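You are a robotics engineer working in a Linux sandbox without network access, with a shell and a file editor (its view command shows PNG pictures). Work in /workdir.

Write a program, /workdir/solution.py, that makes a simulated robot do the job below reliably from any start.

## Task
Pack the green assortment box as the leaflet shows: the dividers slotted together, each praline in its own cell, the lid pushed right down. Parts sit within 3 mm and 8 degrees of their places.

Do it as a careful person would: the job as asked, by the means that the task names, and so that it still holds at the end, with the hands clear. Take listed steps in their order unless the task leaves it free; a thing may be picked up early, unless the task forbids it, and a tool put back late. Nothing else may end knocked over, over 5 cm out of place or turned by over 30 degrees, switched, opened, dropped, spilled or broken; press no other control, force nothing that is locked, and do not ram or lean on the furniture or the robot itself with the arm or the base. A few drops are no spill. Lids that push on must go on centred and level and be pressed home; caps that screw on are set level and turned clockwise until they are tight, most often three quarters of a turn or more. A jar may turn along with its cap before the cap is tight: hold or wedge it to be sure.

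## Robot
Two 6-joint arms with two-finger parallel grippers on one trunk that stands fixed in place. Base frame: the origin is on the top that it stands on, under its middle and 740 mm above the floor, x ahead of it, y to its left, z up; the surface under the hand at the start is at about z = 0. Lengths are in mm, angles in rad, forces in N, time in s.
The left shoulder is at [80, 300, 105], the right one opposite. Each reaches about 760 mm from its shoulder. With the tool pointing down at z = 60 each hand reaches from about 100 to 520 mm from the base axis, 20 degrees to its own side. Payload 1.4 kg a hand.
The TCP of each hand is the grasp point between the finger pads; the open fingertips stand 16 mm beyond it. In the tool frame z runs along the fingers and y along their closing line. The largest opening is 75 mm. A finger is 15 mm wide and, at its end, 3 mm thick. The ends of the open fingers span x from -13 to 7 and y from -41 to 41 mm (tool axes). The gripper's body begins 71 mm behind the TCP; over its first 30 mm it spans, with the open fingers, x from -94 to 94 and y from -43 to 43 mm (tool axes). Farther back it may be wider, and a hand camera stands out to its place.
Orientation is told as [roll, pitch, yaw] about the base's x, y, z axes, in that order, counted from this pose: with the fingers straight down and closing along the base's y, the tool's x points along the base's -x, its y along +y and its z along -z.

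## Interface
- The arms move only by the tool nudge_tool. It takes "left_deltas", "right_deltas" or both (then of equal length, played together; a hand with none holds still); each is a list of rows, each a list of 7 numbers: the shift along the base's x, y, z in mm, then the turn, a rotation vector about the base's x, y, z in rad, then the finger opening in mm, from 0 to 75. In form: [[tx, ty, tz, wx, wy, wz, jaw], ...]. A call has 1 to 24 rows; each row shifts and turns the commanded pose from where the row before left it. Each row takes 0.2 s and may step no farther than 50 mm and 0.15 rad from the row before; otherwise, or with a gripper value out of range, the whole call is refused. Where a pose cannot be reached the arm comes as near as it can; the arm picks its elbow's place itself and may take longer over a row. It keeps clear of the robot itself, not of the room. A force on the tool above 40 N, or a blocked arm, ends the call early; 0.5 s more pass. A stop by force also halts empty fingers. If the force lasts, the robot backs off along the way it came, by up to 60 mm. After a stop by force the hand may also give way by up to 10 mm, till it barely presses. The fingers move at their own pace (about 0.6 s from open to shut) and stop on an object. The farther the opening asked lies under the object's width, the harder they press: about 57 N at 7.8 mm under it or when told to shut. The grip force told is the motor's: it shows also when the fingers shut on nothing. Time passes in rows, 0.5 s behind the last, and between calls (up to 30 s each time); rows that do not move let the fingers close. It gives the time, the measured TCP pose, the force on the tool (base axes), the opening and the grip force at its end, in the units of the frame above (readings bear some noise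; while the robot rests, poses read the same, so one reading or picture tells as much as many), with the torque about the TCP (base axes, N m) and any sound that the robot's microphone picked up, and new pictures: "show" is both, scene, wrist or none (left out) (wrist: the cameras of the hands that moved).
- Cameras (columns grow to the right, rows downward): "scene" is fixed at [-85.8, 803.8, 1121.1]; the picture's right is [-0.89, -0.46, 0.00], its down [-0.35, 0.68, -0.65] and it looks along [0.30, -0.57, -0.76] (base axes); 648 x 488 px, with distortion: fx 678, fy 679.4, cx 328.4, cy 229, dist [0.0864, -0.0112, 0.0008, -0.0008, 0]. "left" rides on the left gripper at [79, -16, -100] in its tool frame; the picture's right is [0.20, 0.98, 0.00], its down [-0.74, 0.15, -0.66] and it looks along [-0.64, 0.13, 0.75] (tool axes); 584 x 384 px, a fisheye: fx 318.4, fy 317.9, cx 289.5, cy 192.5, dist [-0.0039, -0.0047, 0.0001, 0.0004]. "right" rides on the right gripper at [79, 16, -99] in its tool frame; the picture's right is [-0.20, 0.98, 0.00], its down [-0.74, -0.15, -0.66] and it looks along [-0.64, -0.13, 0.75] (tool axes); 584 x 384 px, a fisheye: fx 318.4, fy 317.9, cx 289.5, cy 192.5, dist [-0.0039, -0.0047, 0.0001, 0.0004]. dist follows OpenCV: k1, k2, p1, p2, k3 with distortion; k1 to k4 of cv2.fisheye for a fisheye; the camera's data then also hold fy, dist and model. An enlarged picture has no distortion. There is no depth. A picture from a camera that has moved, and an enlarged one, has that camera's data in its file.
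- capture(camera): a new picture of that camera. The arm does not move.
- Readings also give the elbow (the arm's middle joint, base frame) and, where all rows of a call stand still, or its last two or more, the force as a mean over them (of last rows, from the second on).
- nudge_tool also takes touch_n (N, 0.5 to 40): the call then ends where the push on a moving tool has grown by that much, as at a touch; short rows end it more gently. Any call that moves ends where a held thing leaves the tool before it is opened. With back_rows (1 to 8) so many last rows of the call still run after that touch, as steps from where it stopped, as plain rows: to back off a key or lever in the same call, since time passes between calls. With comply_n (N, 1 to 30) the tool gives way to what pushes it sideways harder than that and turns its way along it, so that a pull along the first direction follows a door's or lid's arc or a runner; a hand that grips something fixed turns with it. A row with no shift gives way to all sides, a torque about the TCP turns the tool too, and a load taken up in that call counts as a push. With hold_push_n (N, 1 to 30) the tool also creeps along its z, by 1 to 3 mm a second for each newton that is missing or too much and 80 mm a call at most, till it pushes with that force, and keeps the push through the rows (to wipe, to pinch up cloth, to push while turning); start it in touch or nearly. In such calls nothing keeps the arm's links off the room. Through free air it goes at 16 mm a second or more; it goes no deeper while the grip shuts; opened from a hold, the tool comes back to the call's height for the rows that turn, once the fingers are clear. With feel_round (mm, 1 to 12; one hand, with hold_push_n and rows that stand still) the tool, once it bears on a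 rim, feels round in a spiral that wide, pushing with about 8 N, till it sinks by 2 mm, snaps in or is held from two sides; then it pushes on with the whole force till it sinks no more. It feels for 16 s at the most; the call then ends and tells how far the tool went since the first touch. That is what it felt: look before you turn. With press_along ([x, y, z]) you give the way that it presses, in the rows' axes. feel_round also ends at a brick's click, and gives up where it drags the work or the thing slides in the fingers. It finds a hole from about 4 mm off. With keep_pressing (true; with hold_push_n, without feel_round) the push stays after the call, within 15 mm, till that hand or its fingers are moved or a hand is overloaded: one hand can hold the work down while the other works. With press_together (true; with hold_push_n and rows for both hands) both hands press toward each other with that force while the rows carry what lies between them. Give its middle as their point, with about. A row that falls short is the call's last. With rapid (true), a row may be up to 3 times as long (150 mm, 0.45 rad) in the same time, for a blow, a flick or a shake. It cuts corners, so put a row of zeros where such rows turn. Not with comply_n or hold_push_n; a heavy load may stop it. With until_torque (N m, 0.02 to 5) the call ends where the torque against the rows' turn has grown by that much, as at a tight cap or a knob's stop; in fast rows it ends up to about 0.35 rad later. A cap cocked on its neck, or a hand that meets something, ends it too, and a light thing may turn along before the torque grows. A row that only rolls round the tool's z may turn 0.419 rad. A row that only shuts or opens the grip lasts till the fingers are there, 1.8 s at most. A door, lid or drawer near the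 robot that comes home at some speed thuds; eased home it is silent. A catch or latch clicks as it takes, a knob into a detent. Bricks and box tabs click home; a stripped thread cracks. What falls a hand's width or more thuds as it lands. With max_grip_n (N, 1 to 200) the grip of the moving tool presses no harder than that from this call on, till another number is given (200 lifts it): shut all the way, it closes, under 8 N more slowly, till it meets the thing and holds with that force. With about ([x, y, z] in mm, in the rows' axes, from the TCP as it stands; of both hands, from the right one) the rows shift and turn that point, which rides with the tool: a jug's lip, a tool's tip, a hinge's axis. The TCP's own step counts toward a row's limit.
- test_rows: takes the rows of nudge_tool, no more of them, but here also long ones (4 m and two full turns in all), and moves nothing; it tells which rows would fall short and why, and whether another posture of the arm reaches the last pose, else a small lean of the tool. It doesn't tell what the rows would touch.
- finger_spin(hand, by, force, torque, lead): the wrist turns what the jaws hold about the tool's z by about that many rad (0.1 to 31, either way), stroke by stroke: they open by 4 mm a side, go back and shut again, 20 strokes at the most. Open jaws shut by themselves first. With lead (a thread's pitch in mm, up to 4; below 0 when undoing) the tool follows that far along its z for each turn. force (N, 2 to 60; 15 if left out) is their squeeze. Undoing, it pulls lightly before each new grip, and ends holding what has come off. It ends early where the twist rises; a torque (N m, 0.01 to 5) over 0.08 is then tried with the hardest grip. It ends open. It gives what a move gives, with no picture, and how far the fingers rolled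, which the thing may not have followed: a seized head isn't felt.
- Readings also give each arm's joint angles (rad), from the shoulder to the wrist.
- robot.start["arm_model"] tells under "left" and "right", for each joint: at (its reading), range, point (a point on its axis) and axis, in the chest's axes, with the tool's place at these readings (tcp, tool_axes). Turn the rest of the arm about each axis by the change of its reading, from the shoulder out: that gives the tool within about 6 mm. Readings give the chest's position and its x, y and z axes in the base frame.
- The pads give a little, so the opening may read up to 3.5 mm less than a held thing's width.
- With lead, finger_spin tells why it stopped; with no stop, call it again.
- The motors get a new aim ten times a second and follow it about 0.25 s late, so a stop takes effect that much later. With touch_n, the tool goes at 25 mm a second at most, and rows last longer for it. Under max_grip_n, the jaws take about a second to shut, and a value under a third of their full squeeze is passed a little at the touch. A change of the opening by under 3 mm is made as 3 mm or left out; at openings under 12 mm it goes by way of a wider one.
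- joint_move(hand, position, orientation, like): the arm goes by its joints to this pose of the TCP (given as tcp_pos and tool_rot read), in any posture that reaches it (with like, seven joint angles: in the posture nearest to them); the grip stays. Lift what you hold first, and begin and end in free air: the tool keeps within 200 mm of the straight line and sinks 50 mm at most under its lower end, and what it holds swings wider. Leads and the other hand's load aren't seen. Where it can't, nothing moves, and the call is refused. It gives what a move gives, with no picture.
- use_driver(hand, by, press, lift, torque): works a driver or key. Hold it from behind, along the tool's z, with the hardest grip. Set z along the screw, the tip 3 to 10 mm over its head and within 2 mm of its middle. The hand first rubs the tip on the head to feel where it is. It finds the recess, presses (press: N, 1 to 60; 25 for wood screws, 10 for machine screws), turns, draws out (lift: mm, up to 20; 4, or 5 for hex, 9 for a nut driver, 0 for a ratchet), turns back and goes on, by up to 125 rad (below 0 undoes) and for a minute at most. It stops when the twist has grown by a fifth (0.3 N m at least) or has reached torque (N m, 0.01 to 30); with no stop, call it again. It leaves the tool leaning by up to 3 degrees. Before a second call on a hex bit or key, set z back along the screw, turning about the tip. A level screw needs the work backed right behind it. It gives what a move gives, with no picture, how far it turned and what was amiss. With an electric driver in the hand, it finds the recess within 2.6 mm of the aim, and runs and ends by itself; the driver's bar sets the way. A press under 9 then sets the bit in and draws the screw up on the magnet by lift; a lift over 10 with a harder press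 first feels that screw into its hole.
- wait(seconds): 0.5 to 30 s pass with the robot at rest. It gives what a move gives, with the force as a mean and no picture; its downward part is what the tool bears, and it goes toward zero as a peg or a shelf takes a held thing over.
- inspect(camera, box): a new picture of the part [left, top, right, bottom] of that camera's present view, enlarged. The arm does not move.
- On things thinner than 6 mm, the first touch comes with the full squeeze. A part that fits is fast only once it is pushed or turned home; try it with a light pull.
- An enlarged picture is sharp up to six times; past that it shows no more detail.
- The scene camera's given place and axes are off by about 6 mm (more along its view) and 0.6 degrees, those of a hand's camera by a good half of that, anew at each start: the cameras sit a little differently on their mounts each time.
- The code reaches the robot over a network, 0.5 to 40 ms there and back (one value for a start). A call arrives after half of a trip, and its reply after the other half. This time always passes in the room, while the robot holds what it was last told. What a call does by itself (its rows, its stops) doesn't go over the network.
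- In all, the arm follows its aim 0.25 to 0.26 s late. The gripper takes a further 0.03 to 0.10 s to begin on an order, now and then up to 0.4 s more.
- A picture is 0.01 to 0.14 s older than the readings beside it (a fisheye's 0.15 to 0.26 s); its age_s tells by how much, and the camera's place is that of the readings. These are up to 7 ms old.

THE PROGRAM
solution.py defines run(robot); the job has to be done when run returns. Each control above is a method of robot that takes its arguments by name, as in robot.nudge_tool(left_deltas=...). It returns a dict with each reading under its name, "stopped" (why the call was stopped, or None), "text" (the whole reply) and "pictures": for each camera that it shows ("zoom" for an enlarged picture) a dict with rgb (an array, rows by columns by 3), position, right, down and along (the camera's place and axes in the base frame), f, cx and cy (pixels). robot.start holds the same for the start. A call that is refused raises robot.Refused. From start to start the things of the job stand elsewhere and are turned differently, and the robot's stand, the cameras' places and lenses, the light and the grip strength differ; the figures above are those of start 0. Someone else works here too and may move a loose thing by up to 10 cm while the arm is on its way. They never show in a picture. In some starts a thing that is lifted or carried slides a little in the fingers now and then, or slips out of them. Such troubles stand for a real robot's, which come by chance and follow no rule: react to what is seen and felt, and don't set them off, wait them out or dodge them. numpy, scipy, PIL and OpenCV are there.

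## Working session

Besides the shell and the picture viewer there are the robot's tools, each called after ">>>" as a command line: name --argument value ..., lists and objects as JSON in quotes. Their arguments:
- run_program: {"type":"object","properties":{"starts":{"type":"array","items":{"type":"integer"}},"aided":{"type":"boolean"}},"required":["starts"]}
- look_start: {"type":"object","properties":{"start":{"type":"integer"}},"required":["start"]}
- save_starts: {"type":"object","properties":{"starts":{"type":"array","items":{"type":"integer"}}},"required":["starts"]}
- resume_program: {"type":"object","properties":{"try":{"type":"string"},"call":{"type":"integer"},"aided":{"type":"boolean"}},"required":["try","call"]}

Start 0 reads:
time: 0.0
left_tcp_pos: [400.8, 292.1, 115.6]
left_tool_rot: [-0.019, -0.009, 0.009]
left_contact_force: [0.3, -0.1, 0.1]
left_wrist_torque: [-0.06, -0.03, -0.03]
left_finger_gap: 74.9
left_grasp_force: 0.0
left_joint angles: [0.01, 0.433, 0.0, 1.333, 1.368, 1.552, 0.021]
left_elbow: [191.0, 299.0, 345.0]
right_tcp_pos: [399.8, -292.6, 122.4]
right_tool_rot: [0.017, 0.006, -0.009]
right_contact_force: [-0.6, 0.3, 0.6]
right_wrist_torque: [0.0, -0.03, -0.02]
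right_finger_gap: 74.9
right_grasp_force: 0.2
right_joint angles: [0.01, 0.445, 0.0, 1.292, 1.41, 1.553, 0.019]
right_elbow: [192.9, -298.9, 343.0]
chest position: [0.0, -0.1, 104.9]
chest axes: [[1.0, 0.0, 0.0], [0.0, 1.0, 0.0], [0.0, 0.0, 1.0]]
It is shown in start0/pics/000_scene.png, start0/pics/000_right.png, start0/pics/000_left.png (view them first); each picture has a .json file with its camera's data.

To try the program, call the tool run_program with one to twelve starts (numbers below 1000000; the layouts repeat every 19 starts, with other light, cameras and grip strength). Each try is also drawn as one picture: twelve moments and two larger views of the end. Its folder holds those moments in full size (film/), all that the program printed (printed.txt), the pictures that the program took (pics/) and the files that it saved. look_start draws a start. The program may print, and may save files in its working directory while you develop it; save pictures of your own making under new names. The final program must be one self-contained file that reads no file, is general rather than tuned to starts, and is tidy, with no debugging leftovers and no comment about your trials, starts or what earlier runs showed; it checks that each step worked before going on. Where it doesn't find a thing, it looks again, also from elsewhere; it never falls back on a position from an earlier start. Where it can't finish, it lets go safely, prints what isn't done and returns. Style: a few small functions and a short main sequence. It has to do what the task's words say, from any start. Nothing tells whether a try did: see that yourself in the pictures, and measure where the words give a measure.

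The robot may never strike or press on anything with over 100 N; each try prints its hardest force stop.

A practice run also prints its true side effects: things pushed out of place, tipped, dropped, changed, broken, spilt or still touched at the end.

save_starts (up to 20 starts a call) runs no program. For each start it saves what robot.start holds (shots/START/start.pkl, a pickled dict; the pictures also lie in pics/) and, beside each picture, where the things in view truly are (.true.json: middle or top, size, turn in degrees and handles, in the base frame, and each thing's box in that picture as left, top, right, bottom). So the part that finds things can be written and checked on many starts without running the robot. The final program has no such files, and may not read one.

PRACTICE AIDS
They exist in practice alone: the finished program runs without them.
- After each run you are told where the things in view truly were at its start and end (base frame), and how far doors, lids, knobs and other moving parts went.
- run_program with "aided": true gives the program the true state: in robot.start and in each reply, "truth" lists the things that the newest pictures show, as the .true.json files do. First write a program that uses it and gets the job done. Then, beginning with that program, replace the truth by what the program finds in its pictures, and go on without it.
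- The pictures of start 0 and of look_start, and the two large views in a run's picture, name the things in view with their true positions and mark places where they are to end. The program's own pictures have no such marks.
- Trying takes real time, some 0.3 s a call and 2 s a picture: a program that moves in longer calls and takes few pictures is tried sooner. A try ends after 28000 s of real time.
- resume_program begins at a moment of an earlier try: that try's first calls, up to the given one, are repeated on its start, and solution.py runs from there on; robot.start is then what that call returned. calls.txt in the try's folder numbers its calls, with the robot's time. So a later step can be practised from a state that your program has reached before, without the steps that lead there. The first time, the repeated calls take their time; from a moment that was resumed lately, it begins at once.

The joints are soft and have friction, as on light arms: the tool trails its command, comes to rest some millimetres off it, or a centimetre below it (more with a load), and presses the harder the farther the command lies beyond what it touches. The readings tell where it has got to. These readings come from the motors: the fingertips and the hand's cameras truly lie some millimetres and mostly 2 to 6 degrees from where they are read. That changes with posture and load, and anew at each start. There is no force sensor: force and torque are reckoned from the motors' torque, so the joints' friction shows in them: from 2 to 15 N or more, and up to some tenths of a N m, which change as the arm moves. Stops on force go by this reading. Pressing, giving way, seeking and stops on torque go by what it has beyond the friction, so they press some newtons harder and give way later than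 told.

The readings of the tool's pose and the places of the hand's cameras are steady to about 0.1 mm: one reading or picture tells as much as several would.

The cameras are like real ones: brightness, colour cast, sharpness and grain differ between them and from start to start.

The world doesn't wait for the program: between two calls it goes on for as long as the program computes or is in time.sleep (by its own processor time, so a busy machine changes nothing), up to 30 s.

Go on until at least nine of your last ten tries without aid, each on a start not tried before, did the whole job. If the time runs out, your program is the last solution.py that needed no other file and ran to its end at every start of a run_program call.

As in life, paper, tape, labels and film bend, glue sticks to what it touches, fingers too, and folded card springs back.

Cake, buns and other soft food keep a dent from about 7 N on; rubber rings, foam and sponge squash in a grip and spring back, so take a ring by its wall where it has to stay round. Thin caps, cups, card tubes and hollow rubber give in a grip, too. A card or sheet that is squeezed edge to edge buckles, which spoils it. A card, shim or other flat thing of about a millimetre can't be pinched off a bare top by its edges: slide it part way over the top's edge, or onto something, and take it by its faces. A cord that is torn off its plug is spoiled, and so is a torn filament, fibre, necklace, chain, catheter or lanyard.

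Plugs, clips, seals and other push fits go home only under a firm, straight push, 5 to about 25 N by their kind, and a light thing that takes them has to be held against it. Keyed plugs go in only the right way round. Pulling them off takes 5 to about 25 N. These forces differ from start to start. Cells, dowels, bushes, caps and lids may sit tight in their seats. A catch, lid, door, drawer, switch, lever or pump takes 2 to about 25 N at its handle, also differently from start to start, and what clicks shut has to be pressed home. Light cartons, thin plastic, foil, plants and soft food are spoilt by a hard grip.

```bash
cd /workdir; ls -laR . | head -50; cat start0/pics/*.json; nproc; free -g; python3 -c "import sys,cv2,scipy,numpy;print(sys.version,cv2.__version__,scipy.__version__,numpy.__version__)"; pip list 2>/dev/null
```

```text
.:
total 16
drwxr-xr-x  4 agent agent 4096 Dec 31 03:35 .
drwxr-xr-x 22 root  root  4096 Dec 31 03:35 ..
drwxr-xr-x  2 agent agent 4096 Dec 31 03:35 pics
drwxr-xr-x  3 agent agent 4096 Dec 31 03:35 start0

./pics:
total 8
drwxr-xr-x 2 agent agent 4096 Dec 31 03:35 .
drwxr-xr-x 4 agent agent 4096 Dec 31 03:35 ..

./start0:
total 12
drwxr-xr-x 3 agent agent 4096 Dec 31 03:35 .
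drwxr-xr-x 4 agent agent 4096 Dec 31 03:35 ..
drwxr-xr-x 2 agent agent 4096 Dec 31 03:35 pics

./start0/pics:
total 1152
drwxr-xr-x 2 agent agent   4096 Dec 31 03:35 .
drwxr-xr-x 3 agent agent   4096 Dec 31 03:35 ..
-rw-r--r-- 1 agent agent    273 Jan  1  1970 000_left.json
-rw-r--r-- 1 agent agent 354903 Jan  1  1970 000_left.png
-rw-r--r-- 1 agent agent    273 Jan  1  1970 000_right.json
-rw-r--r-- 1 agent agent 319905 Jan  1  1970 000_right.png
-rw-r--r-- 1 agent agent    276 Jan  1  1970 000_scene.json
-rw-r--r-- 1 agent agent 478087 Jan  1  1970 000_scene.png
{"position": [320.4, 276.3, 215.0], "right": [-0.2102, 0.9774, -0.0216], "down": [0.7314, 0.1719, 0.6599], "along": [0.6487, 0.1229, -0.7511], "f": 318.4, "cx": 289.5, "cy": 192.5, "fy": 317.9, "dist": [-0.0039, -0.0047, 0.0001, 0.0004], "model": "fisheye", "age_s": 0.235}{"position": [320.8, -277.4, 221.7], "right": [0.2136, 0.9768, 0.0149], "down": [0.7395, -0.1716, 0.651], "along": [0.6385, -0.1281, -0.7589], "f": 318.4, "cx": 289.5, "cy": 192.5, "fy": 317.9, "dist": [-0.0039, -0.0047, 0.0001, 0.0004], "model": "fisheye", "age_s": 0.222}{"position": [-85.8, 803.8, 1121.1], "right": [-0.8866, -0.4626, 0.0], "down": [-0.3527, 0.6761, -0.6469], "along": [0.2992, -0.5736, -0.7626], "f": 678.0, "cx": 328.4, "cy": 229.0, "fy": 679.4, "dist": [0.0864, -0.0112, 0.0008, -0.0008, 0], "model": "radial", "age_s": 0.035}2
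               total        used        free      shared  buff/cache   available
Mem:               3           0           3           0           0           3
Swap:              0           0           0
3.13.15 (main, Aug  5 2026, 12:25:43) [GCC 15.3.0] 4.12.0 1.16.1 2.3.5
```

View /workdir/start0/pics/000_scene.png

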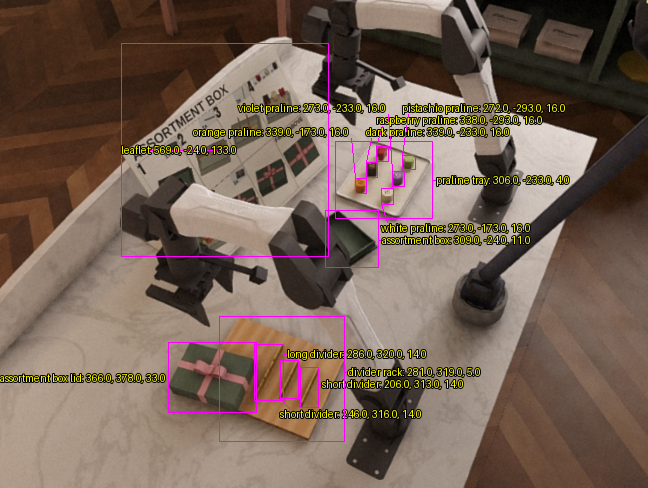

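View /workdir/start0/pics/000_right.png

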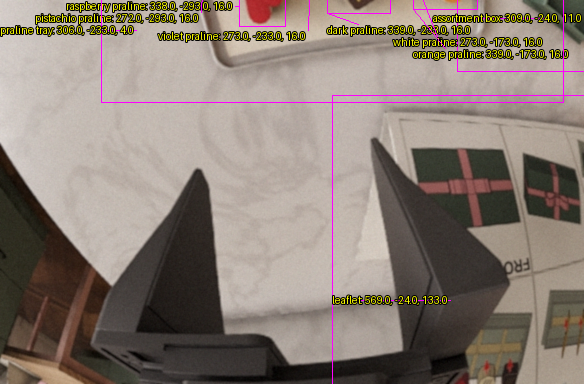

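View /workdir/start0/pics/000_left.png

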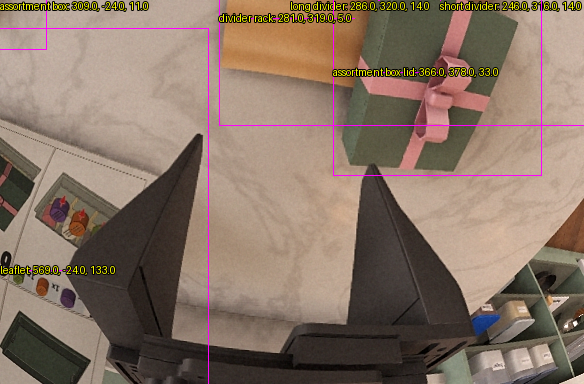

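>>> save_starts --starts '[0,1,2,3,4,5,6,7,8,9,10,11,12,13,14,15,16,17,18,19]'

```text
shots/0: start.pkl, pics/000_scene.true.json, pics/000_right.true.json, pics/000_left.true.json
shots/1: start.pkl, pics/000_scene.true.json, pics/000_right.true.json, pics/000_left.true.json
shots/2: start.pkl, pics/000_scene.true.json, pics/000_right.true.json, pics/000_left.true.json
shots/3: start.pkl, pics/000_scene.true.json, pics/000_right.true.json, pics/000_left.true.json
shots/4: start.pkl, pics/000_scene.true.json, pics/000_right.true.json, pics/000_left.true.json
shots/5: start.pkl, pics/000_scene.true.json, pics/000_right.true.json, pics/000_left.true.json
shots/6: start.pkl, pics/000_scene.true.json, pics/000_right.true.json, pics/000_left.true.json
shots/7: start.pkl, pics/000_scene.true.json, pics/000_right.true.json, pics/000_left.true.json
shots/8: start.pkl, pics/000_scene.true.json, pics/000_right.true.json, pics/000_left.true.json
shots/9: start.pkl, pics/000_scene.true.json, pics/000_right.true.json, pics/000_left.true.json
shots/10: start.pkl, pics/000_scene.true.json, pics/000_right.true.json, pics/000_left.true.json
shots/11: start.pkl, pics/000_scene.true.json, pics/000_right.true.json, pics/000_left.true.json
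shots/12: start.pkl, pics/000_scene.true.json, pics/000_right.true.json, pics/000_left.true.json
shots/13: start.pkl, pics/000_scene.true.json, pics/000_right.true.json, pics/000_left.true.json
shots/14: start.pkl, pics/000_scene.true.json, pics/000_right.true.json, pics/000_left.true.json
shots/15: start.pkl, pics/000_scene.true.json, pics/000_right.true.json, pics/000_left.true.json
shots/16: start.pkl, pics/000_scene.true.json, pics/000_right.true.json, pics/000_left.true.json
shots/17: start.pkl, pics/000_scene.true.json, pics/000_right.true.json, pics/000_left.true.json
shots/18: start.pkl, pics/000_scene.true.json, pics/000_right.true.json, pics/000_left.true.json
shots/19: start.pkl, pics/000_scene.true.json, pics/000_right.true.json, pics/000_left.true.json
```

```bash
cd /workdir; ls shots/0 shots/0/pics; cat shots/0/pics/000_scene.true.json; echo; python3 -c "
import pickle
d=pickle.load(open('shots/0/start.pkl','rb'))
for k,v in d.items():
    if k=='pictures':
        for c,p in v.items(): print(c,{a:(b if a!='rgb' else b.shape) for a,b in p.items()})
    else: print(k,':',v)
"
```

```text
shots/0:
pics
start.pkl

shots/0/pics:
000_left.json
000_left.png
000_left.true.json
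000_right.json
000_right.png
000_right.true.json
000_scene.json
000_scene.png
000_scene.true.json
{"time_s": 0.0, "things": [{"name": "assortment box", "centre": [309.0, -24.0, 11.0], "size": [127.0, 89.0, 21.0], "yaw": -22.0, "tilt": 0, "foot_top_z": [0.0, 21.0], "box": [325, 210, 378, 267]}, {"name": "long divider", "centre": [286.0, 320.0, 14.0], "size": [111.0, 2.0, 17.0], "yaw": -85.0, "tilt": 0, "foot_top_z": [5.0, 22.0], "box": [254, 344, 283, 400]}, {"name": "short divider", "centre": [206.0, 313.0, 14.0], "size": [73.0, 2.0, 17.0], "yaw": -85.0, "tilt": 0, "foot_top_z": [5.0, 22.0], "box": [300, 367, 318, 407]}, {"name": "short divider", "centre": [246.0, 316.0, 14.0], "size": [73.0, 2.0, 17.0], "yaw": -85.0, "tilt": 0, "foot_top_z": [5.0, 22.0], "box": [280, 360, 298, 398]}, {"name": "dark praline", "centre": [339.0, -233.0, 16.0], "size": [24.0, 24.0, 24.0], "yaw": -62.0, "tilt": 0, "foot_top_z": [4.0, 28.0], "box": [366, 162, 377, 177]}, {"name": "white praline", "centre": [273.0, -173.0, 16.0], "size": [27.0, 27.0, 24.0], "yaw": -130.0, "tilt": 0, "foot_top_z": [4.0, 28.0], "box": [381, 188, 393, 204]}, {"name": "raspberry praline", "centre": [338.0, -293.0, 16.0], "size": [26.0, 24.0, 24.0], "yaw": -45.0, "tilt": 0, "foot_top_z": [4.0, 28.0], "box": [376, 146, 388, 161]}, {"name": "pistachio praline", "centre": [272.0, -293.0, 16.0], "size": [28.0, 24.0, 24.0], "yaw": -96.0, "tilt": 0, "foot_top_z": [4.0, 28.0], "box": [402, 155, 415, 169]}, {"name": "orange praline", "centre": [339.0, -173.0, 16.0], "size": [26.0, 26.0, 24.0], "yaw": -79.0, "tilt": 0, "foot_top_z": [4.0, 28.0], "box": [355, 178, 366, 193]}, {"name": "violet praline", "centre": [273.0, -233.0, 16.0], "size": [29.0, 23.0, 24.0], "yaw": -113.0, "tilt": 0, "foot_top_z": [4.0, 28.0], "box": [392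, 171, 404, 186]}, {"name": "assortment box lid", "centre": [366.0, 378.0, 33.0], "size": [126.0, 88.0, 50.0], "yaw": 8.0, "tilt": 6, "foot_top_z": [0.0, 67.0], "box": [168, 342, 256, 412]}, {"name": "praline tray", "centre": [306.0, -233.0, 4.0], "size": [200.0, 160.0, 8.0], "yaw": -90.0, "tilt": 0, "foot_top_z": [0.0, 8.0], "box": [335, 141, 432, 218]}, {"name": "divider rack", "centre": [281.0, 319.0, 5.0], "size": [170.0, 220.0, 10.0], "yaw": -85.0, "tilt": 0, "foot_top_z": [0.0, 10.0], "box": [219, 316, 344, 441]}, {"name": "leaflet", "centre": [569.0, -24.0, 133.0], "size": [420.0, 193.0, 265.0], "yaw": -100.0, "tilt": 0, "foot_top_z": [0.0, 265.0], "box": [121, 43, 328, 256]}]}
stopped : None
text : time: 0.0
left_tcp_pos: [400.8, 292.1, 115.6]
left_tool_rot: [-0.019, -0.009, 0.009]
left_contact_force: [0.3, -0.1, 0.1]
left_wrist_torque: [-0.06, -0.03, -0.03]
left_finger_gap: 74.9
left_grasp_force: 0.0
left_joint angles: [0.01, 0.433, 0.0, 1.333, 1.368, 1.552, 0.021]
left_elbow: [191.0, 299.0, 345.0]
right_tcp_pos: [399.8, -292.6, 122.4]
right_tool_rot: [0.017, 0.006, -0.009]
right_contact_force: [-0.6, 0.3, 0.6]
right_wrist_torque: [0.0, -0.03, -0.02]
right_finger_gap: 74.9
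right_grasp_force: 0.2
right_joint angles: [0.01, 0.445, 0.0, 1.292, 1.41, 1.553, 0.019]
right_elbow: [192.9, -298.9, 343.0]
chest position: [0.0, -0.1, 104.9]
chest axes: [[1.0, 0.0, 0.0], [0.0, 1.0, 0.0], [0.0, 0.0, 1.0]]
time : 0.0
left_tcp_pos : [400.8, 292.1, 115.6]
left_tool_rot : [-0.019, -0.009, 0.009]
left_contact_force : [0.3, -0.1, 0.1]
left_wrist_torque : [-0.06, -0.03, -0.03]
left_finger_gap : 74.9
left_grasp_force : 0.0
left_joint angles : [0.01, 0.433, 0.0, 1.333, 1.368, 1.552, 0.021]
left_elbow : [191.0, 299.0, 345.0]
right_tcp_pos : [399.8, -292.6, 122.4]
right_tool_rot : [0.017, 0.006, -0.009]
right_contact_force : [-0.6, 0.3, 0.6]
right_wrist_torque : [0.0, -0.03, -0.02]
right_finger_gap : 74.9
right_grasp_force : 0.2
right_joint angles : [0.01, 0.445, 0.0, 1.292, 1.41, 1.553, 0.019]
right_elbow : [192.9, -298.9, 343.0]
chest position : [0.0, -0.1, 104.9]
chest axes : [[1.0, 0.0, 0.0], [0.0, 1.0, 0.0], [0.0, 0.0, 1.0]]
scene {'position': array([ -85.8,  803.8, 1121.1]), 'right': array([-0.8866, -0.4626,  0.    ]), 'down': array([-0.3527,  0.6761, -0.6469]), 'along': array([ 0.2992, -0.5736, -0.7626]), 'f': 678.0, 'cx': 328.4, 'cy': 229.0, 'fy': 679.4, 'dist': array([ 0.0864, -0.0112,  0.0008, -0.0008,  0.    ]), 'model': 'radial', 'age_s': 0.035, 'rgb': (488, 648, 3)}
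right {'position': array([ 320.8, -277.4,  221.7]), 'right': array([0.2136, 0.9768, 0.0149]), 'down': array([ 0.7395, -0.1716,  0.651 ]), 'along': array([ 0.6385, -0.1281, -0.7589]), 'f': 318.4, 'cx': 289.5, 'cy': 192.5, 'fy': 317.9, 'dist': array([-0.0039, -0.0047,  0.0001,  0.0004]), 'model': 'fisheye', 'age_s': 0.222, 'rgb': (384, 584, 3)}
left {'position': array([320.4, 276.3, 215. ]), 'right': array([-0.2102,  0.9774, -0.0216]), 'down': array([0.7314, 0.1719, 0.6599]), 'along': array([ 0.6487,  0.1229, -0.7511]), 'f': 318.4, 'cx': 289.5, 'cy': 192.5, 'fy': 317.9, 'dist': array([-0.0039, -0.0047,  0.0001,  0.0004]), 'model': 'fisheye', 'age_s': 0.235, 'rgb': (384, 584, 3)}
arm_model : {'left': {'at': [0.011, 0.43214, 0.0, 1.33326, 1.36764, 1.55125, 0.02042], 'range': [[-2.58309, 3.01942], [-1.53589, 2.05949], [0.0, 0.0], [0.03491, 3.05433], [-1.53589, 1.53589], [0.03491, 3.10669], [-2.05949, 2.05949]], 'point': [[60.0, 300.0, -40.9], [80.0, 299.8, 0.0], [80.0, 299.8, 0.0], [190.6, 298.5, 239.8], [442.5, 295.8, 251.2], [482.7, 295.4, 177.6], [443.5, 295.1, 141.9]], 'axis': [[0.0, 0.0, -1.0], [0.0109, 0.9999, 0.0], [0.0, 0.0, 0.0], [0.0109, 0.9999, 0.0], [0.0109, 0.9999, 0.0], [0.9999, -0.0109, 0.0085], [-0.0083, 0.0197, 0.9998]], 'slides': [False, False, False, False, False, False, False], 'tcp': [400.6, 292.1, 10.6], 'tool_axes': [[-0.9999, -0.0095, -0.0081], [-0.0094, 0.9998, -0.0198], [0.0083, -0.0197, -0.9998]]}, 'right': {'at': [0.01047, 0.44436, 0.0, 1.29102, 1.4111, 1.55387, 0.01937], 'range': [[-2.58309, 3.01942], [-1.53589, 2.05949], [0.0, 0.0], [0.03491, 3.05433], [-1.53589, 1.53589], [0.03491, 3.10669], [-2.05949, 2.05949]], 'point': [[60.0, -300.0, -40.9], [80.0, -299.8, 0.0], [80.0, -299.8, 0.0], [193.5, -298.6, 238.4], [445.0, -296.0, 257.5], [484.1, -295.6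, 183.3], [444.5, -295.4, 148.2]], 'axis': [[0.0, 0.0, 1.0], [-0.0104, 0.9999, 0.0], [0.0, 0.0, 0.0], [-0.0104, 0.9999, 0.0], [-0.0104, 0.9999, 0.0], [-0.9999, -0.0104, 0.0048], [-0.005, 0.0169, -0.9998]], 'slides': [False, False, False, False, False, False, False], 'tcp': [399.8, -292.8, 17.4], 'tool_axes': [[-0.9999, 0.0089, 0.0051], [0.009, 0.9998, 0.0168], [-0.005, 0.0169, -0.9998]]}}
```

```bash
cd /workdir; mkdir -p tmp; python3 -c "
import pickle,numpy as np,cv2
for g in range(4):
    ims=[]
    for s in range(g*6,min(20,g*6+6)):
        d=pickle.load(open(f'shots/{s}/start.pkl','rb'))
        im=d['pictures']['scene']['rgb'][:,:,::-1].copy()
        im=cv2.resize(im,(648,488))
        cv2.putText(im,str(s),(5,25),0,1,(0,255,255),2)
        ims.append(im)
    while len(ims)<6: ims.append(np.zeros_like(ims[0]))
    cv2.imwrite(f'tmp/m{g}.png',np.vstack([np.hstack(ims[:3]),np.hstack(ims[3:])]))
"
```

```text
(no output)
```

View /workdir/tmp/m0.png

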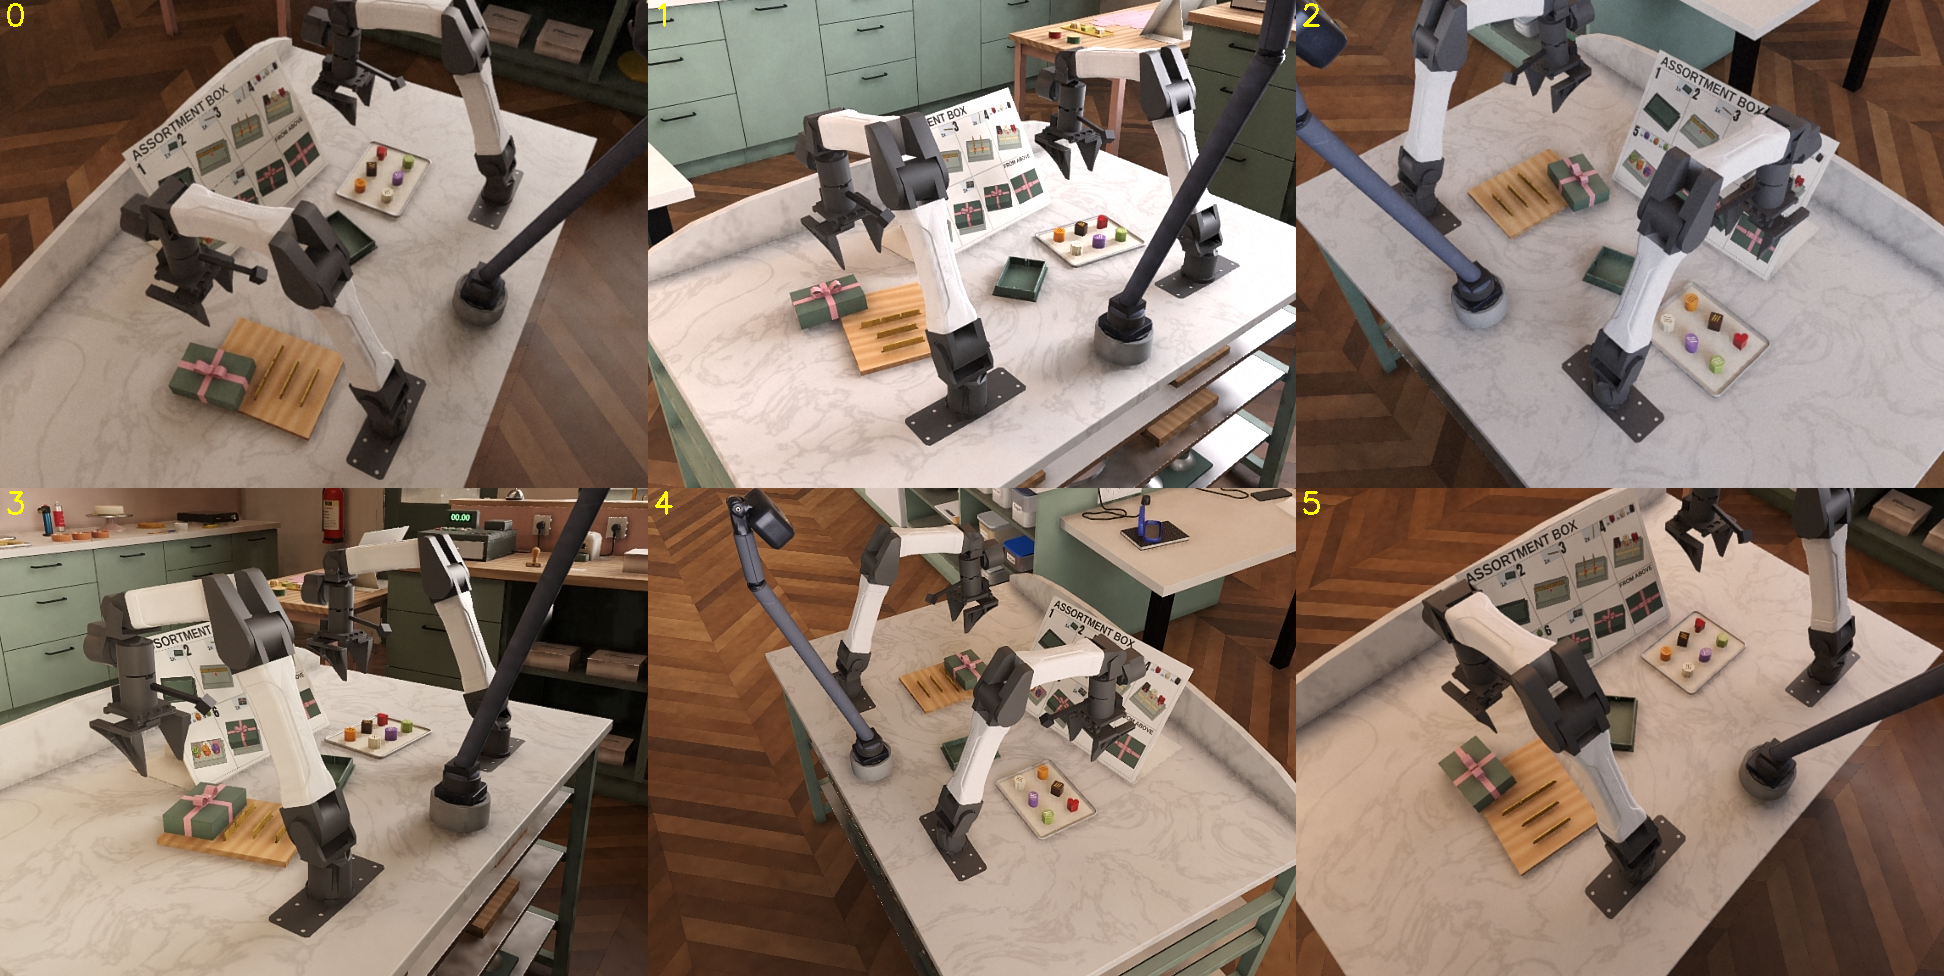

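View /workdir/tmp/m1.png

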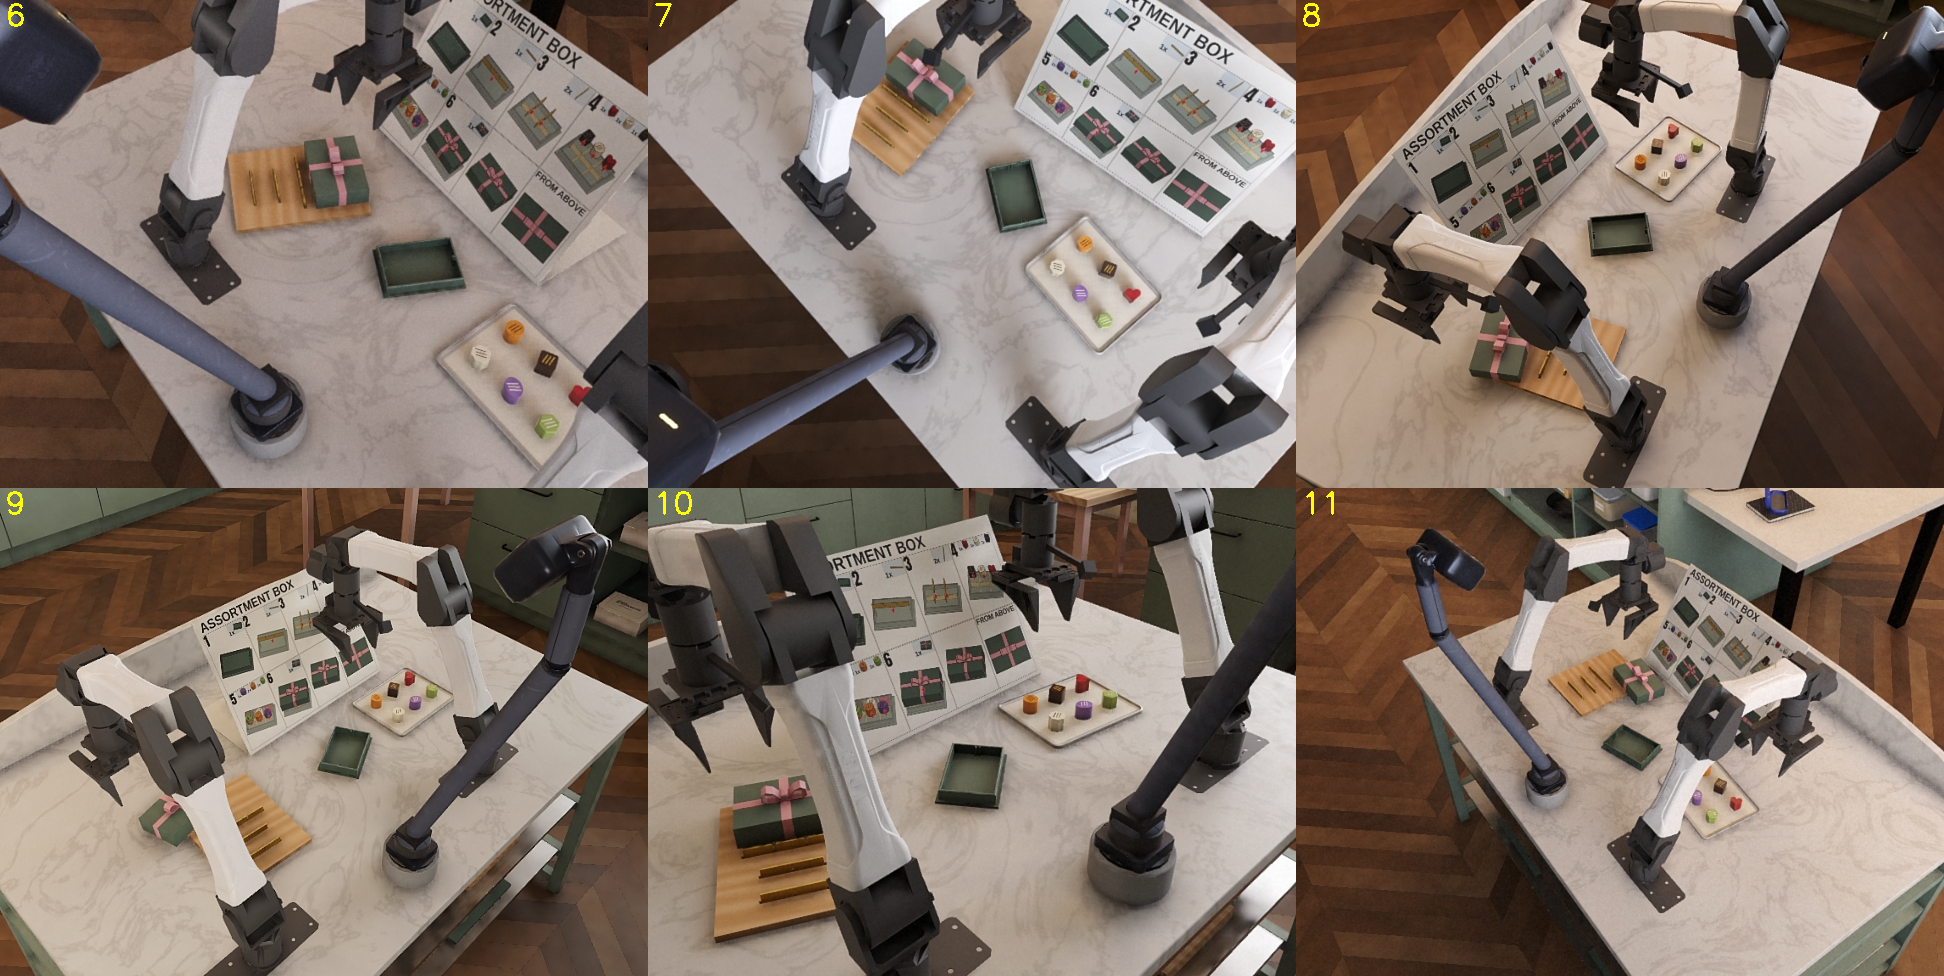

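View /workdir/tmp/m2.png

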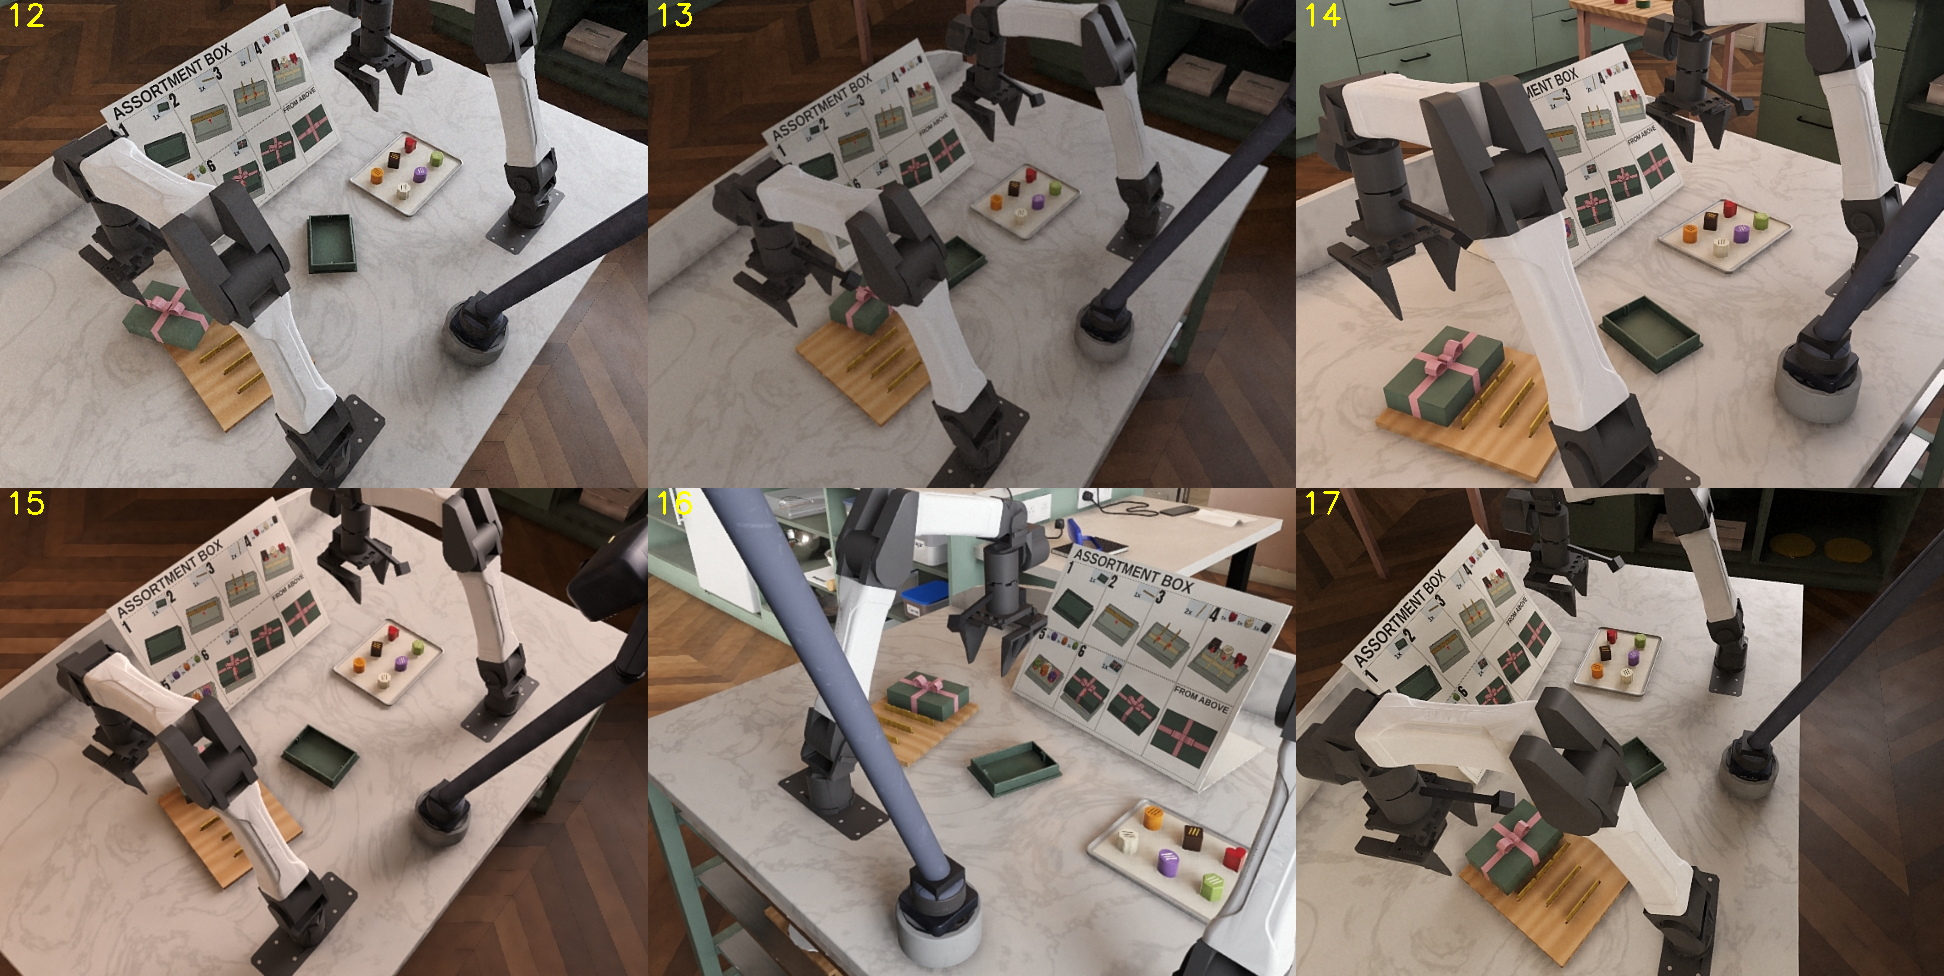

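```bash
cd /workdir; python3 -c "
import json,pickle
for s in range(20):
    t=json.load(open(f'shots/{s}/pics/000_scene.true.json'))['things']
    d=pickle.load(open(f'shots/{s}/start.pkl','rb'))
    print('---',s,'cam',d['pictures']['scene']['position'],d['left_tcp_pos'],d['right_tcp_pos'])
    print('; '.join(f\"{x['name'].replace('assortment ','').replace(' praline','').replace(' divider','')} {[int(v) for v in x['centre']]} {int(x['yaw'])}\"+(f\" t{x['tilt']}\" if x['tilt'] else '') for x in t))
"
```

```text
--- 0 cam [ -85.8  803.8 1121.1] [400.8, 292.1, 115.6] [399.8, -292.6, 122.4]
box [309, -24, 11] -22; long [286, 320, 14] -85; short [206, 313, 14] -85; short [246, 316, 14] -85; dark [339, -233, 16] -62; white [273, -173, 16] -130; raspberry [338, -293, 16] -45; pistachio [272, -293, 16] -96; orange [339, -173, 16] -79; violet [273, -233, 16] -113; box lid [366, 378, 33] 8 t6; praline tray [306, -233, 4] -90; divider rack [281, 319, 5] -85; leaflet [569, -24, 133] -100
--- 1 cam [-590.8  789.5  783.9] [398.6, 291.5, 115.4] [399.7, -293.1, 122.4]
box [268, 1, 11] 126; long [311, 286, 14] -106; short [234, 308, 14] -106; short [273, 297, 14] -106; dark [327, -233, 16] -72; white [272, -163, 16] -140; raspberry [316, -292, 16] -55; pistachio [251, -281, 16] -106; orange [337, -174, 16] -89; violet [262, -222, 16] -123; box lid [425, 353, 32] 76 t5; divider rack [306, 287, 5] -106; praline tray [294, -227, 4] -100; leaflet [546, -66, 133] -82; wall rack [141, 270, -182] -90; roof rack [141, -270, -182] -90
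--- 2 cam [-312.8 -725.3 1071.5] [400.1, 293.4, 115.3] [399.6, -293.8, 122.6]
box [243, -128, 11] -69; long [261, 175, 14] -94; short [181, 180, 14] -94; short [221, 177, 14] -94; dark [289, -335, 16] -61; white [222, -276, 16] -129; raspberry [290, -395, 16] -44; pistachio [224, -396, 16] -95; orange [288, -275, 16] -78; violet [224, -336, 16] -112; box lid [340, 111, 33] -103 t7; praline tray [256, -335, 4] -89; leaflet [522, -119, 133] -86; divider rack [256, 175, 5] -94
--- 3 cam [-408.4  971.7  567.9] [399.9, 291.8, 115.8] [400.6, -292.3, 123.1]
box [278, -2, 11] -70; long [283, 239, 14] -73; short [206, 217, 14] -73; short [245, 228, 14] -73; dark [333, -239, 16] -68; white [273, -173, 16] -136; raspberry [327, -299, 16] -51; pistachio [261, -293, 16] -102; orange [339, -180, 16] -85; violet [268, -233, 16] -119; box lid [342, 257, 35] -73; praline tray [300, -236, 4] -96; divider rack [278, 238, 5] -73; leaflet [524, -21, 133] -90; roof rack [141, -270, -182] -90
--- 4 cam [ -345.5 -1140.3  1182.7] [398.9, 292.7, 118.4] [399.7, -293.6, 124.6]
box [229, -77, 11] -7; long [311, 195, 14] -90; short [231, 195, 14] -90; short [271, 195, 14] -90; dark [339, -295, 16] -62; white [273, -235, 16] -130; raspberry [339, -355, 16] -45; pistachio [273, -355, 16] -96; orange [339, -235, 16] -79; violet [273, -295, 16] -113; box lid [372, 195, 35] -90; praline tray [306, -295, 4] -90; divider rack [306, 195, 5] -90; leaflet [557, -134, 133] -78
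--- 5 cam [-107.6  501.3  915.3] [399.0, 293.2, 116.0] [399.7, -292.6, 122.6]
box [296, 121, 11] -51; long [290, 355, 14] -99; short [211, 368, 14] -99; short [250, 362, 14] -99; dark [339, -145, 16] -62; white [273, -85, 16] -130; raspberry [339, -205, 16] -45; pistachio [273, -205, 16] -96; orange [339, -85, 16] -79; violet [273, -145, 16] -113; box lid [396, 395, 33] -3 t6; divider rack [285, 356, 5] -99; praline tray [306, -145, 4] -90; leaflet [531, 11, 133] -96
--- 6 cam [-171.4 -322.9  863.1] [398.1, 292.3, 116.1] [399.7, -293.4, 122.6]
box [319, 54, 11] 150; long [280, 304, 14] -118; short [210, 342, 14] -118; short [245, 323, 14] -118; dark [340, -174, 16] -64; white [276, -112, 16] -132; raspberry [338, -234, 16] -47; pistachio [272, -232, 16] -98; orange [342, -114, 16] -81; violet [274, -172, 16] -115; box lid [334, 275, 35] -118; divider rack [276, 306, 5] -118; praline tray [307, -173, 4] -92; leaflet [552, 120, 133] -96
--- 7 cam [  55.8 -107.1 1008.3] [399.6, 291.4, 116.0] [399.5, -292.9, 123.1]
box [319, 69, 11] 59; long [291, 343, 14] -82; short [212, 333, 14] -82; short [251, 338, 14] -82; dark [337, -142, 16] -65; white [275, -78, 16] -133; raspberry [334, -201, 16] -48; pistachio [268, -198, 16] -99; orange [341, -82, 16] -82; violet [272, -138, 16] -116; box lid [351, 352, 35] -82; divider rack [286, 343, 5] -82; praline tray [304, -140, 4] -93; leaflet [567, 6, 133] -80
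--- 8 cam [ -96.2  641.8 1175.8] [399.0, 293.2, 117.7] [308.3, -293.4, 124.6]
box [249, -59, 11] -148; long [248, 226, 14] -83; dark [274, -301, 16] -76; white [224, -227, 16] -144; raspberry [260, -359, 16] -59; pistachio [196, -343, 16] -110; orange [289, -242, 16] -93; violet [210, -285, 16] -127; box lid [327, 260, 35] -72; praline tray [242, -293, 4] -104; divider rack [243, 226, 5] -83; leaflet [509, -78, 133] -99
--- 9 cam [-410.8  635.3 1015.5] [400.7, 292.2, 122.8] [398.9, -293.7, 126.8]
box [280, -123, 11] 119; long [284, 166, 14] -94; short [204, 172, 14] -94; short [244, 169, 14] -94; dark [339, -345, 16] -62; white [273, -285, 16] -130; raspberry [339, -405, 16] -45; pistachio [273, -405, 16] -96; orange [339, -285, 16] -79; violet [273, -345, 16] -113; box lid [383, 229, 32] -78 t6; leaflet [514, -181, 133] -90; praline tray [306, -345, 4] -90; divider rack [279, 166, 5] -94
--- 10 cam [-319.2  542.9  598.3] [399.9, 291.4, 115.1] [399.1, -293.0, 122.1]
box [267, 14, 11] 130; long [305, 285, 14] -116; short [233, 320, 14] -116; short [269, 302, 14] -116; dark [332, -242, 16] -68; white [273, -175, 16] -136; raspberry [326, -302, 16] -51; pistachio [260, -294, 16] -102; orange [339, -182, 16] -85; violet [267, -235, 16] -119; box lid [360, 259, 35] -116; divider rack [301, 287, 5] -116; praline tray [300, -238, 4] -96; leaflet [511, -85, 133] -89
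--- 11 cam [-426.  -908.5 1265.6] [399.9, 291.9, 117.6] [399.8, -293.6, 122.0]
box [239, -3, 11] -72; long [311, 245, 14] -90; short [231, 245, 14] -90; short [271, 245, 14] -90; dark [331, -230, 16] -68; white [271, -164, 16] -136; raspberry [325, -289, 16] -51; pistachio [259, -283, 16] -102; orange [336, -170, 16] -85; violet [265, -223, 16] -119; box lid [385, 166, 33] -95 t6; divider rack [306, 245, 5] -90; praline tray [298, -226, 4] -96; leaflet [555, 34, 133] -89
--- 12 cam [-109.4  497.6  850.5] [399.0, 292.3, 116.2] [400.2, -292.6, 122.6]
box [304, 2, 11] -47; long [297, 266, 14] -100; short [219, 280, 14] -100; short [258, 273, 14] -100; dark [339, -245, 16] -62; white [273, -185, 16] -130; raspberry [339, -305, 16] -45; pistachio [273, -305, 16] -96; orange [339, -185, 16] -79; violet [273, -245, 16] -113; box lid [403, 298, 34] -161 t8; divider rack [292, 267, 5] -100; praline tray [306, -245, 4] -90; leaflet [568, -22, 133] -90
--- 13 cam [-228.5  726.5  976.7] [398.8, 292.0, 116.6] [399.3, -292.3, 122.9]
box [325, 13, 11] 78; long [314, 253, 14] -98; short [235, 264, 14] -98; short [275, 258, 14] -98; dark [333, -242, 16] -69; white [276, -174, 16] -137; raspberry [326, -301, 16] -52; pistachio [260, -293, 16] -103; orange [341, -182, 16] -86; violet [268, -233, 16] -120; box lid [385, 175, 33] -84 t6; divider rack [309, 254, 5] -98; praline tray [301, -237, 4] -97; leaflet [570, -76, 133] -93
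--- 14 cam [-248.6  614.9  617.3] [400.3, 292.3, 119.6] [399.6, -292.7, 125.6]
box [227, 57, 11] 171; long [296, 286, 14] -70; short [221, 259, 14] -70; short [259, 272, 14] -70; dark [338, -241, 16] -63; white [273, -181, 16] -131; raspberry [338, -301, 16] -46; pistachio [272, -301, 16] -97; orange [339, -181, 16] -80; violet [273, -241, 16] -114; box lid [354, 306, 35] -70; divider rack [292, 284, 5] -70; praline tray [305, -241, 4] -91; leaflet [544, -122, 133] -82
--- 15 cam [-233.7  562.3 1111.9] [400.3, 291.7, 116.2] [399.6, -292.8, 122.4]
box [258, 35, 11] 5; long [306, 239, 14] -101; short [227, 254, 14] -101; short [266, 246, 14] -101; dark [339, -245, 16] -62; white [273, -185, 16] -130; raspberry [339, -305, 16] -45; pistachio [273, -305, 16] -96; orange [339, -185, 16] -79; violet [273, -245, 16] -113; box lid [390, 200, 35] 67; divider rack [301, 240, 5] -101; praline tray [306, -245, 4] -90; leaflet [569, -39, 133] -90
--- 16 cam [-358.9 -401.   624.4] [398.6, 292.7, 115.4] [399.3, -292.1, 122.4]
box [305, 144, 11] -19; long [291, 386, 14] -79; short [213, 370, 14] -79; short [252, 378, 14] -79; dark [339, -145, 16] -62; white [273, -85, 16] -130; raspberry [339, -205, 16] -45; pistachio [273, -205, 16] -96; orange [339, -85, 16] -79; violet [273, -145, 16] -113; box lid [351, 398, 35] -79; divider rack [286, 385, 5] -79; praline tray [306, -145, 4] -90; leaflet [573, 101, 133] -97
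--- 17 cam [ 80.8 581.2 776.4] [399.4, 293.1, 115.6] [399.4, -292.5, 122.9]
box [218, 38, 11] -129; long [296, 260, 14] -114; short [223, 293, 14] -114; short [260, 277, 14] -114; dark [335, -254, 16] -64; white [271, -192, 16] -132; raspberry [332, -314, 16] -47; pistachio [267, -312, 16] -98; orange [337, -195, 16] -81; violet [269, -252, 16] -115; box lid [352, 235, 35] -114; divider rack [292, 262, 5] -114; praline tray [302, -253, 4] -92; leaflet [557, -84, 133] -93
--- 18 cam [-115.3   16.8 1042.2] [400.4, 291.1, 116.3] [399.4, -292.0, 121.9]
box [292, -5, 11] -129; long [295, 292, 14] -96; short [215, 301, 14] -96; short [255, 296, 14] -96; dark [339, -245, 16] -62; white [273, -185, 16] -130; raspberry [339, -305, 16] -45; pistachio [273, -305, 16] -96; orange [339, -185, 16] -79; violet [273, -245, 16] -113; box lid [401, 371, 30] 144 t7; divider rack [290, 293, 5] -96; praline tray [306, -245, 4] -90; leaflet [521, -62, 133] -85
--- 19 cam [-44.  510.9 897.5] [400.2, 292.3, 115.9] [399.9, -292.7, 122.4]
box [309, -24, 11] -22; long [286, 320, 14] -85; short [206, 313, 14] -85; short [246, 316, 14] -85; dark [339, -233, 16] -62; white [273, -173, 16] -130; raspberry [338, -293, 16] -45; pistachio [272, -293, 16] -96; orange [339, -173, 16] -79; violet [273, -233, 16] -113; box lid [366, 378, 33] 8 t6; praline tray [306, -233, 4] -90; divider rack [281, 319, 5] -85; leaflet [569, -24, 133] -100
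```

```bash
cd /workdir; cat > solution.py <<'EOF'
import numpy as np, cv2, pickle
def run(robot):
    print(robot.start.keys())
    print(robot.start['truth'])
    print([m for m in dir(robot) if not m.startswith('_')])
    T={t['name']:t for t in robot.start['truth']} if isinstance(robot.start['truth'],list) else None
    boxes=[[385,0,520,100],[470,40,605,140],[540,80,648,180],[365,60,500,160],[440,100,575,200],[480,140,615,240],[320,140,430,240],[200,30,340,170],[370,210,520,360]]
    for i,b in enumerate(boxes):
        r=robot.inspect(camera='scene',box=b)
        p=r['pictures']['zoom']
        if i==0: print(r['text'], {k:(v if k!='rgb' else v.shape) for k,v in p.items()})
        cv2.imwrite(f'z{i}.png',p['rgb'][:,:,::-1])
EOF
```

```text
(no output)
```

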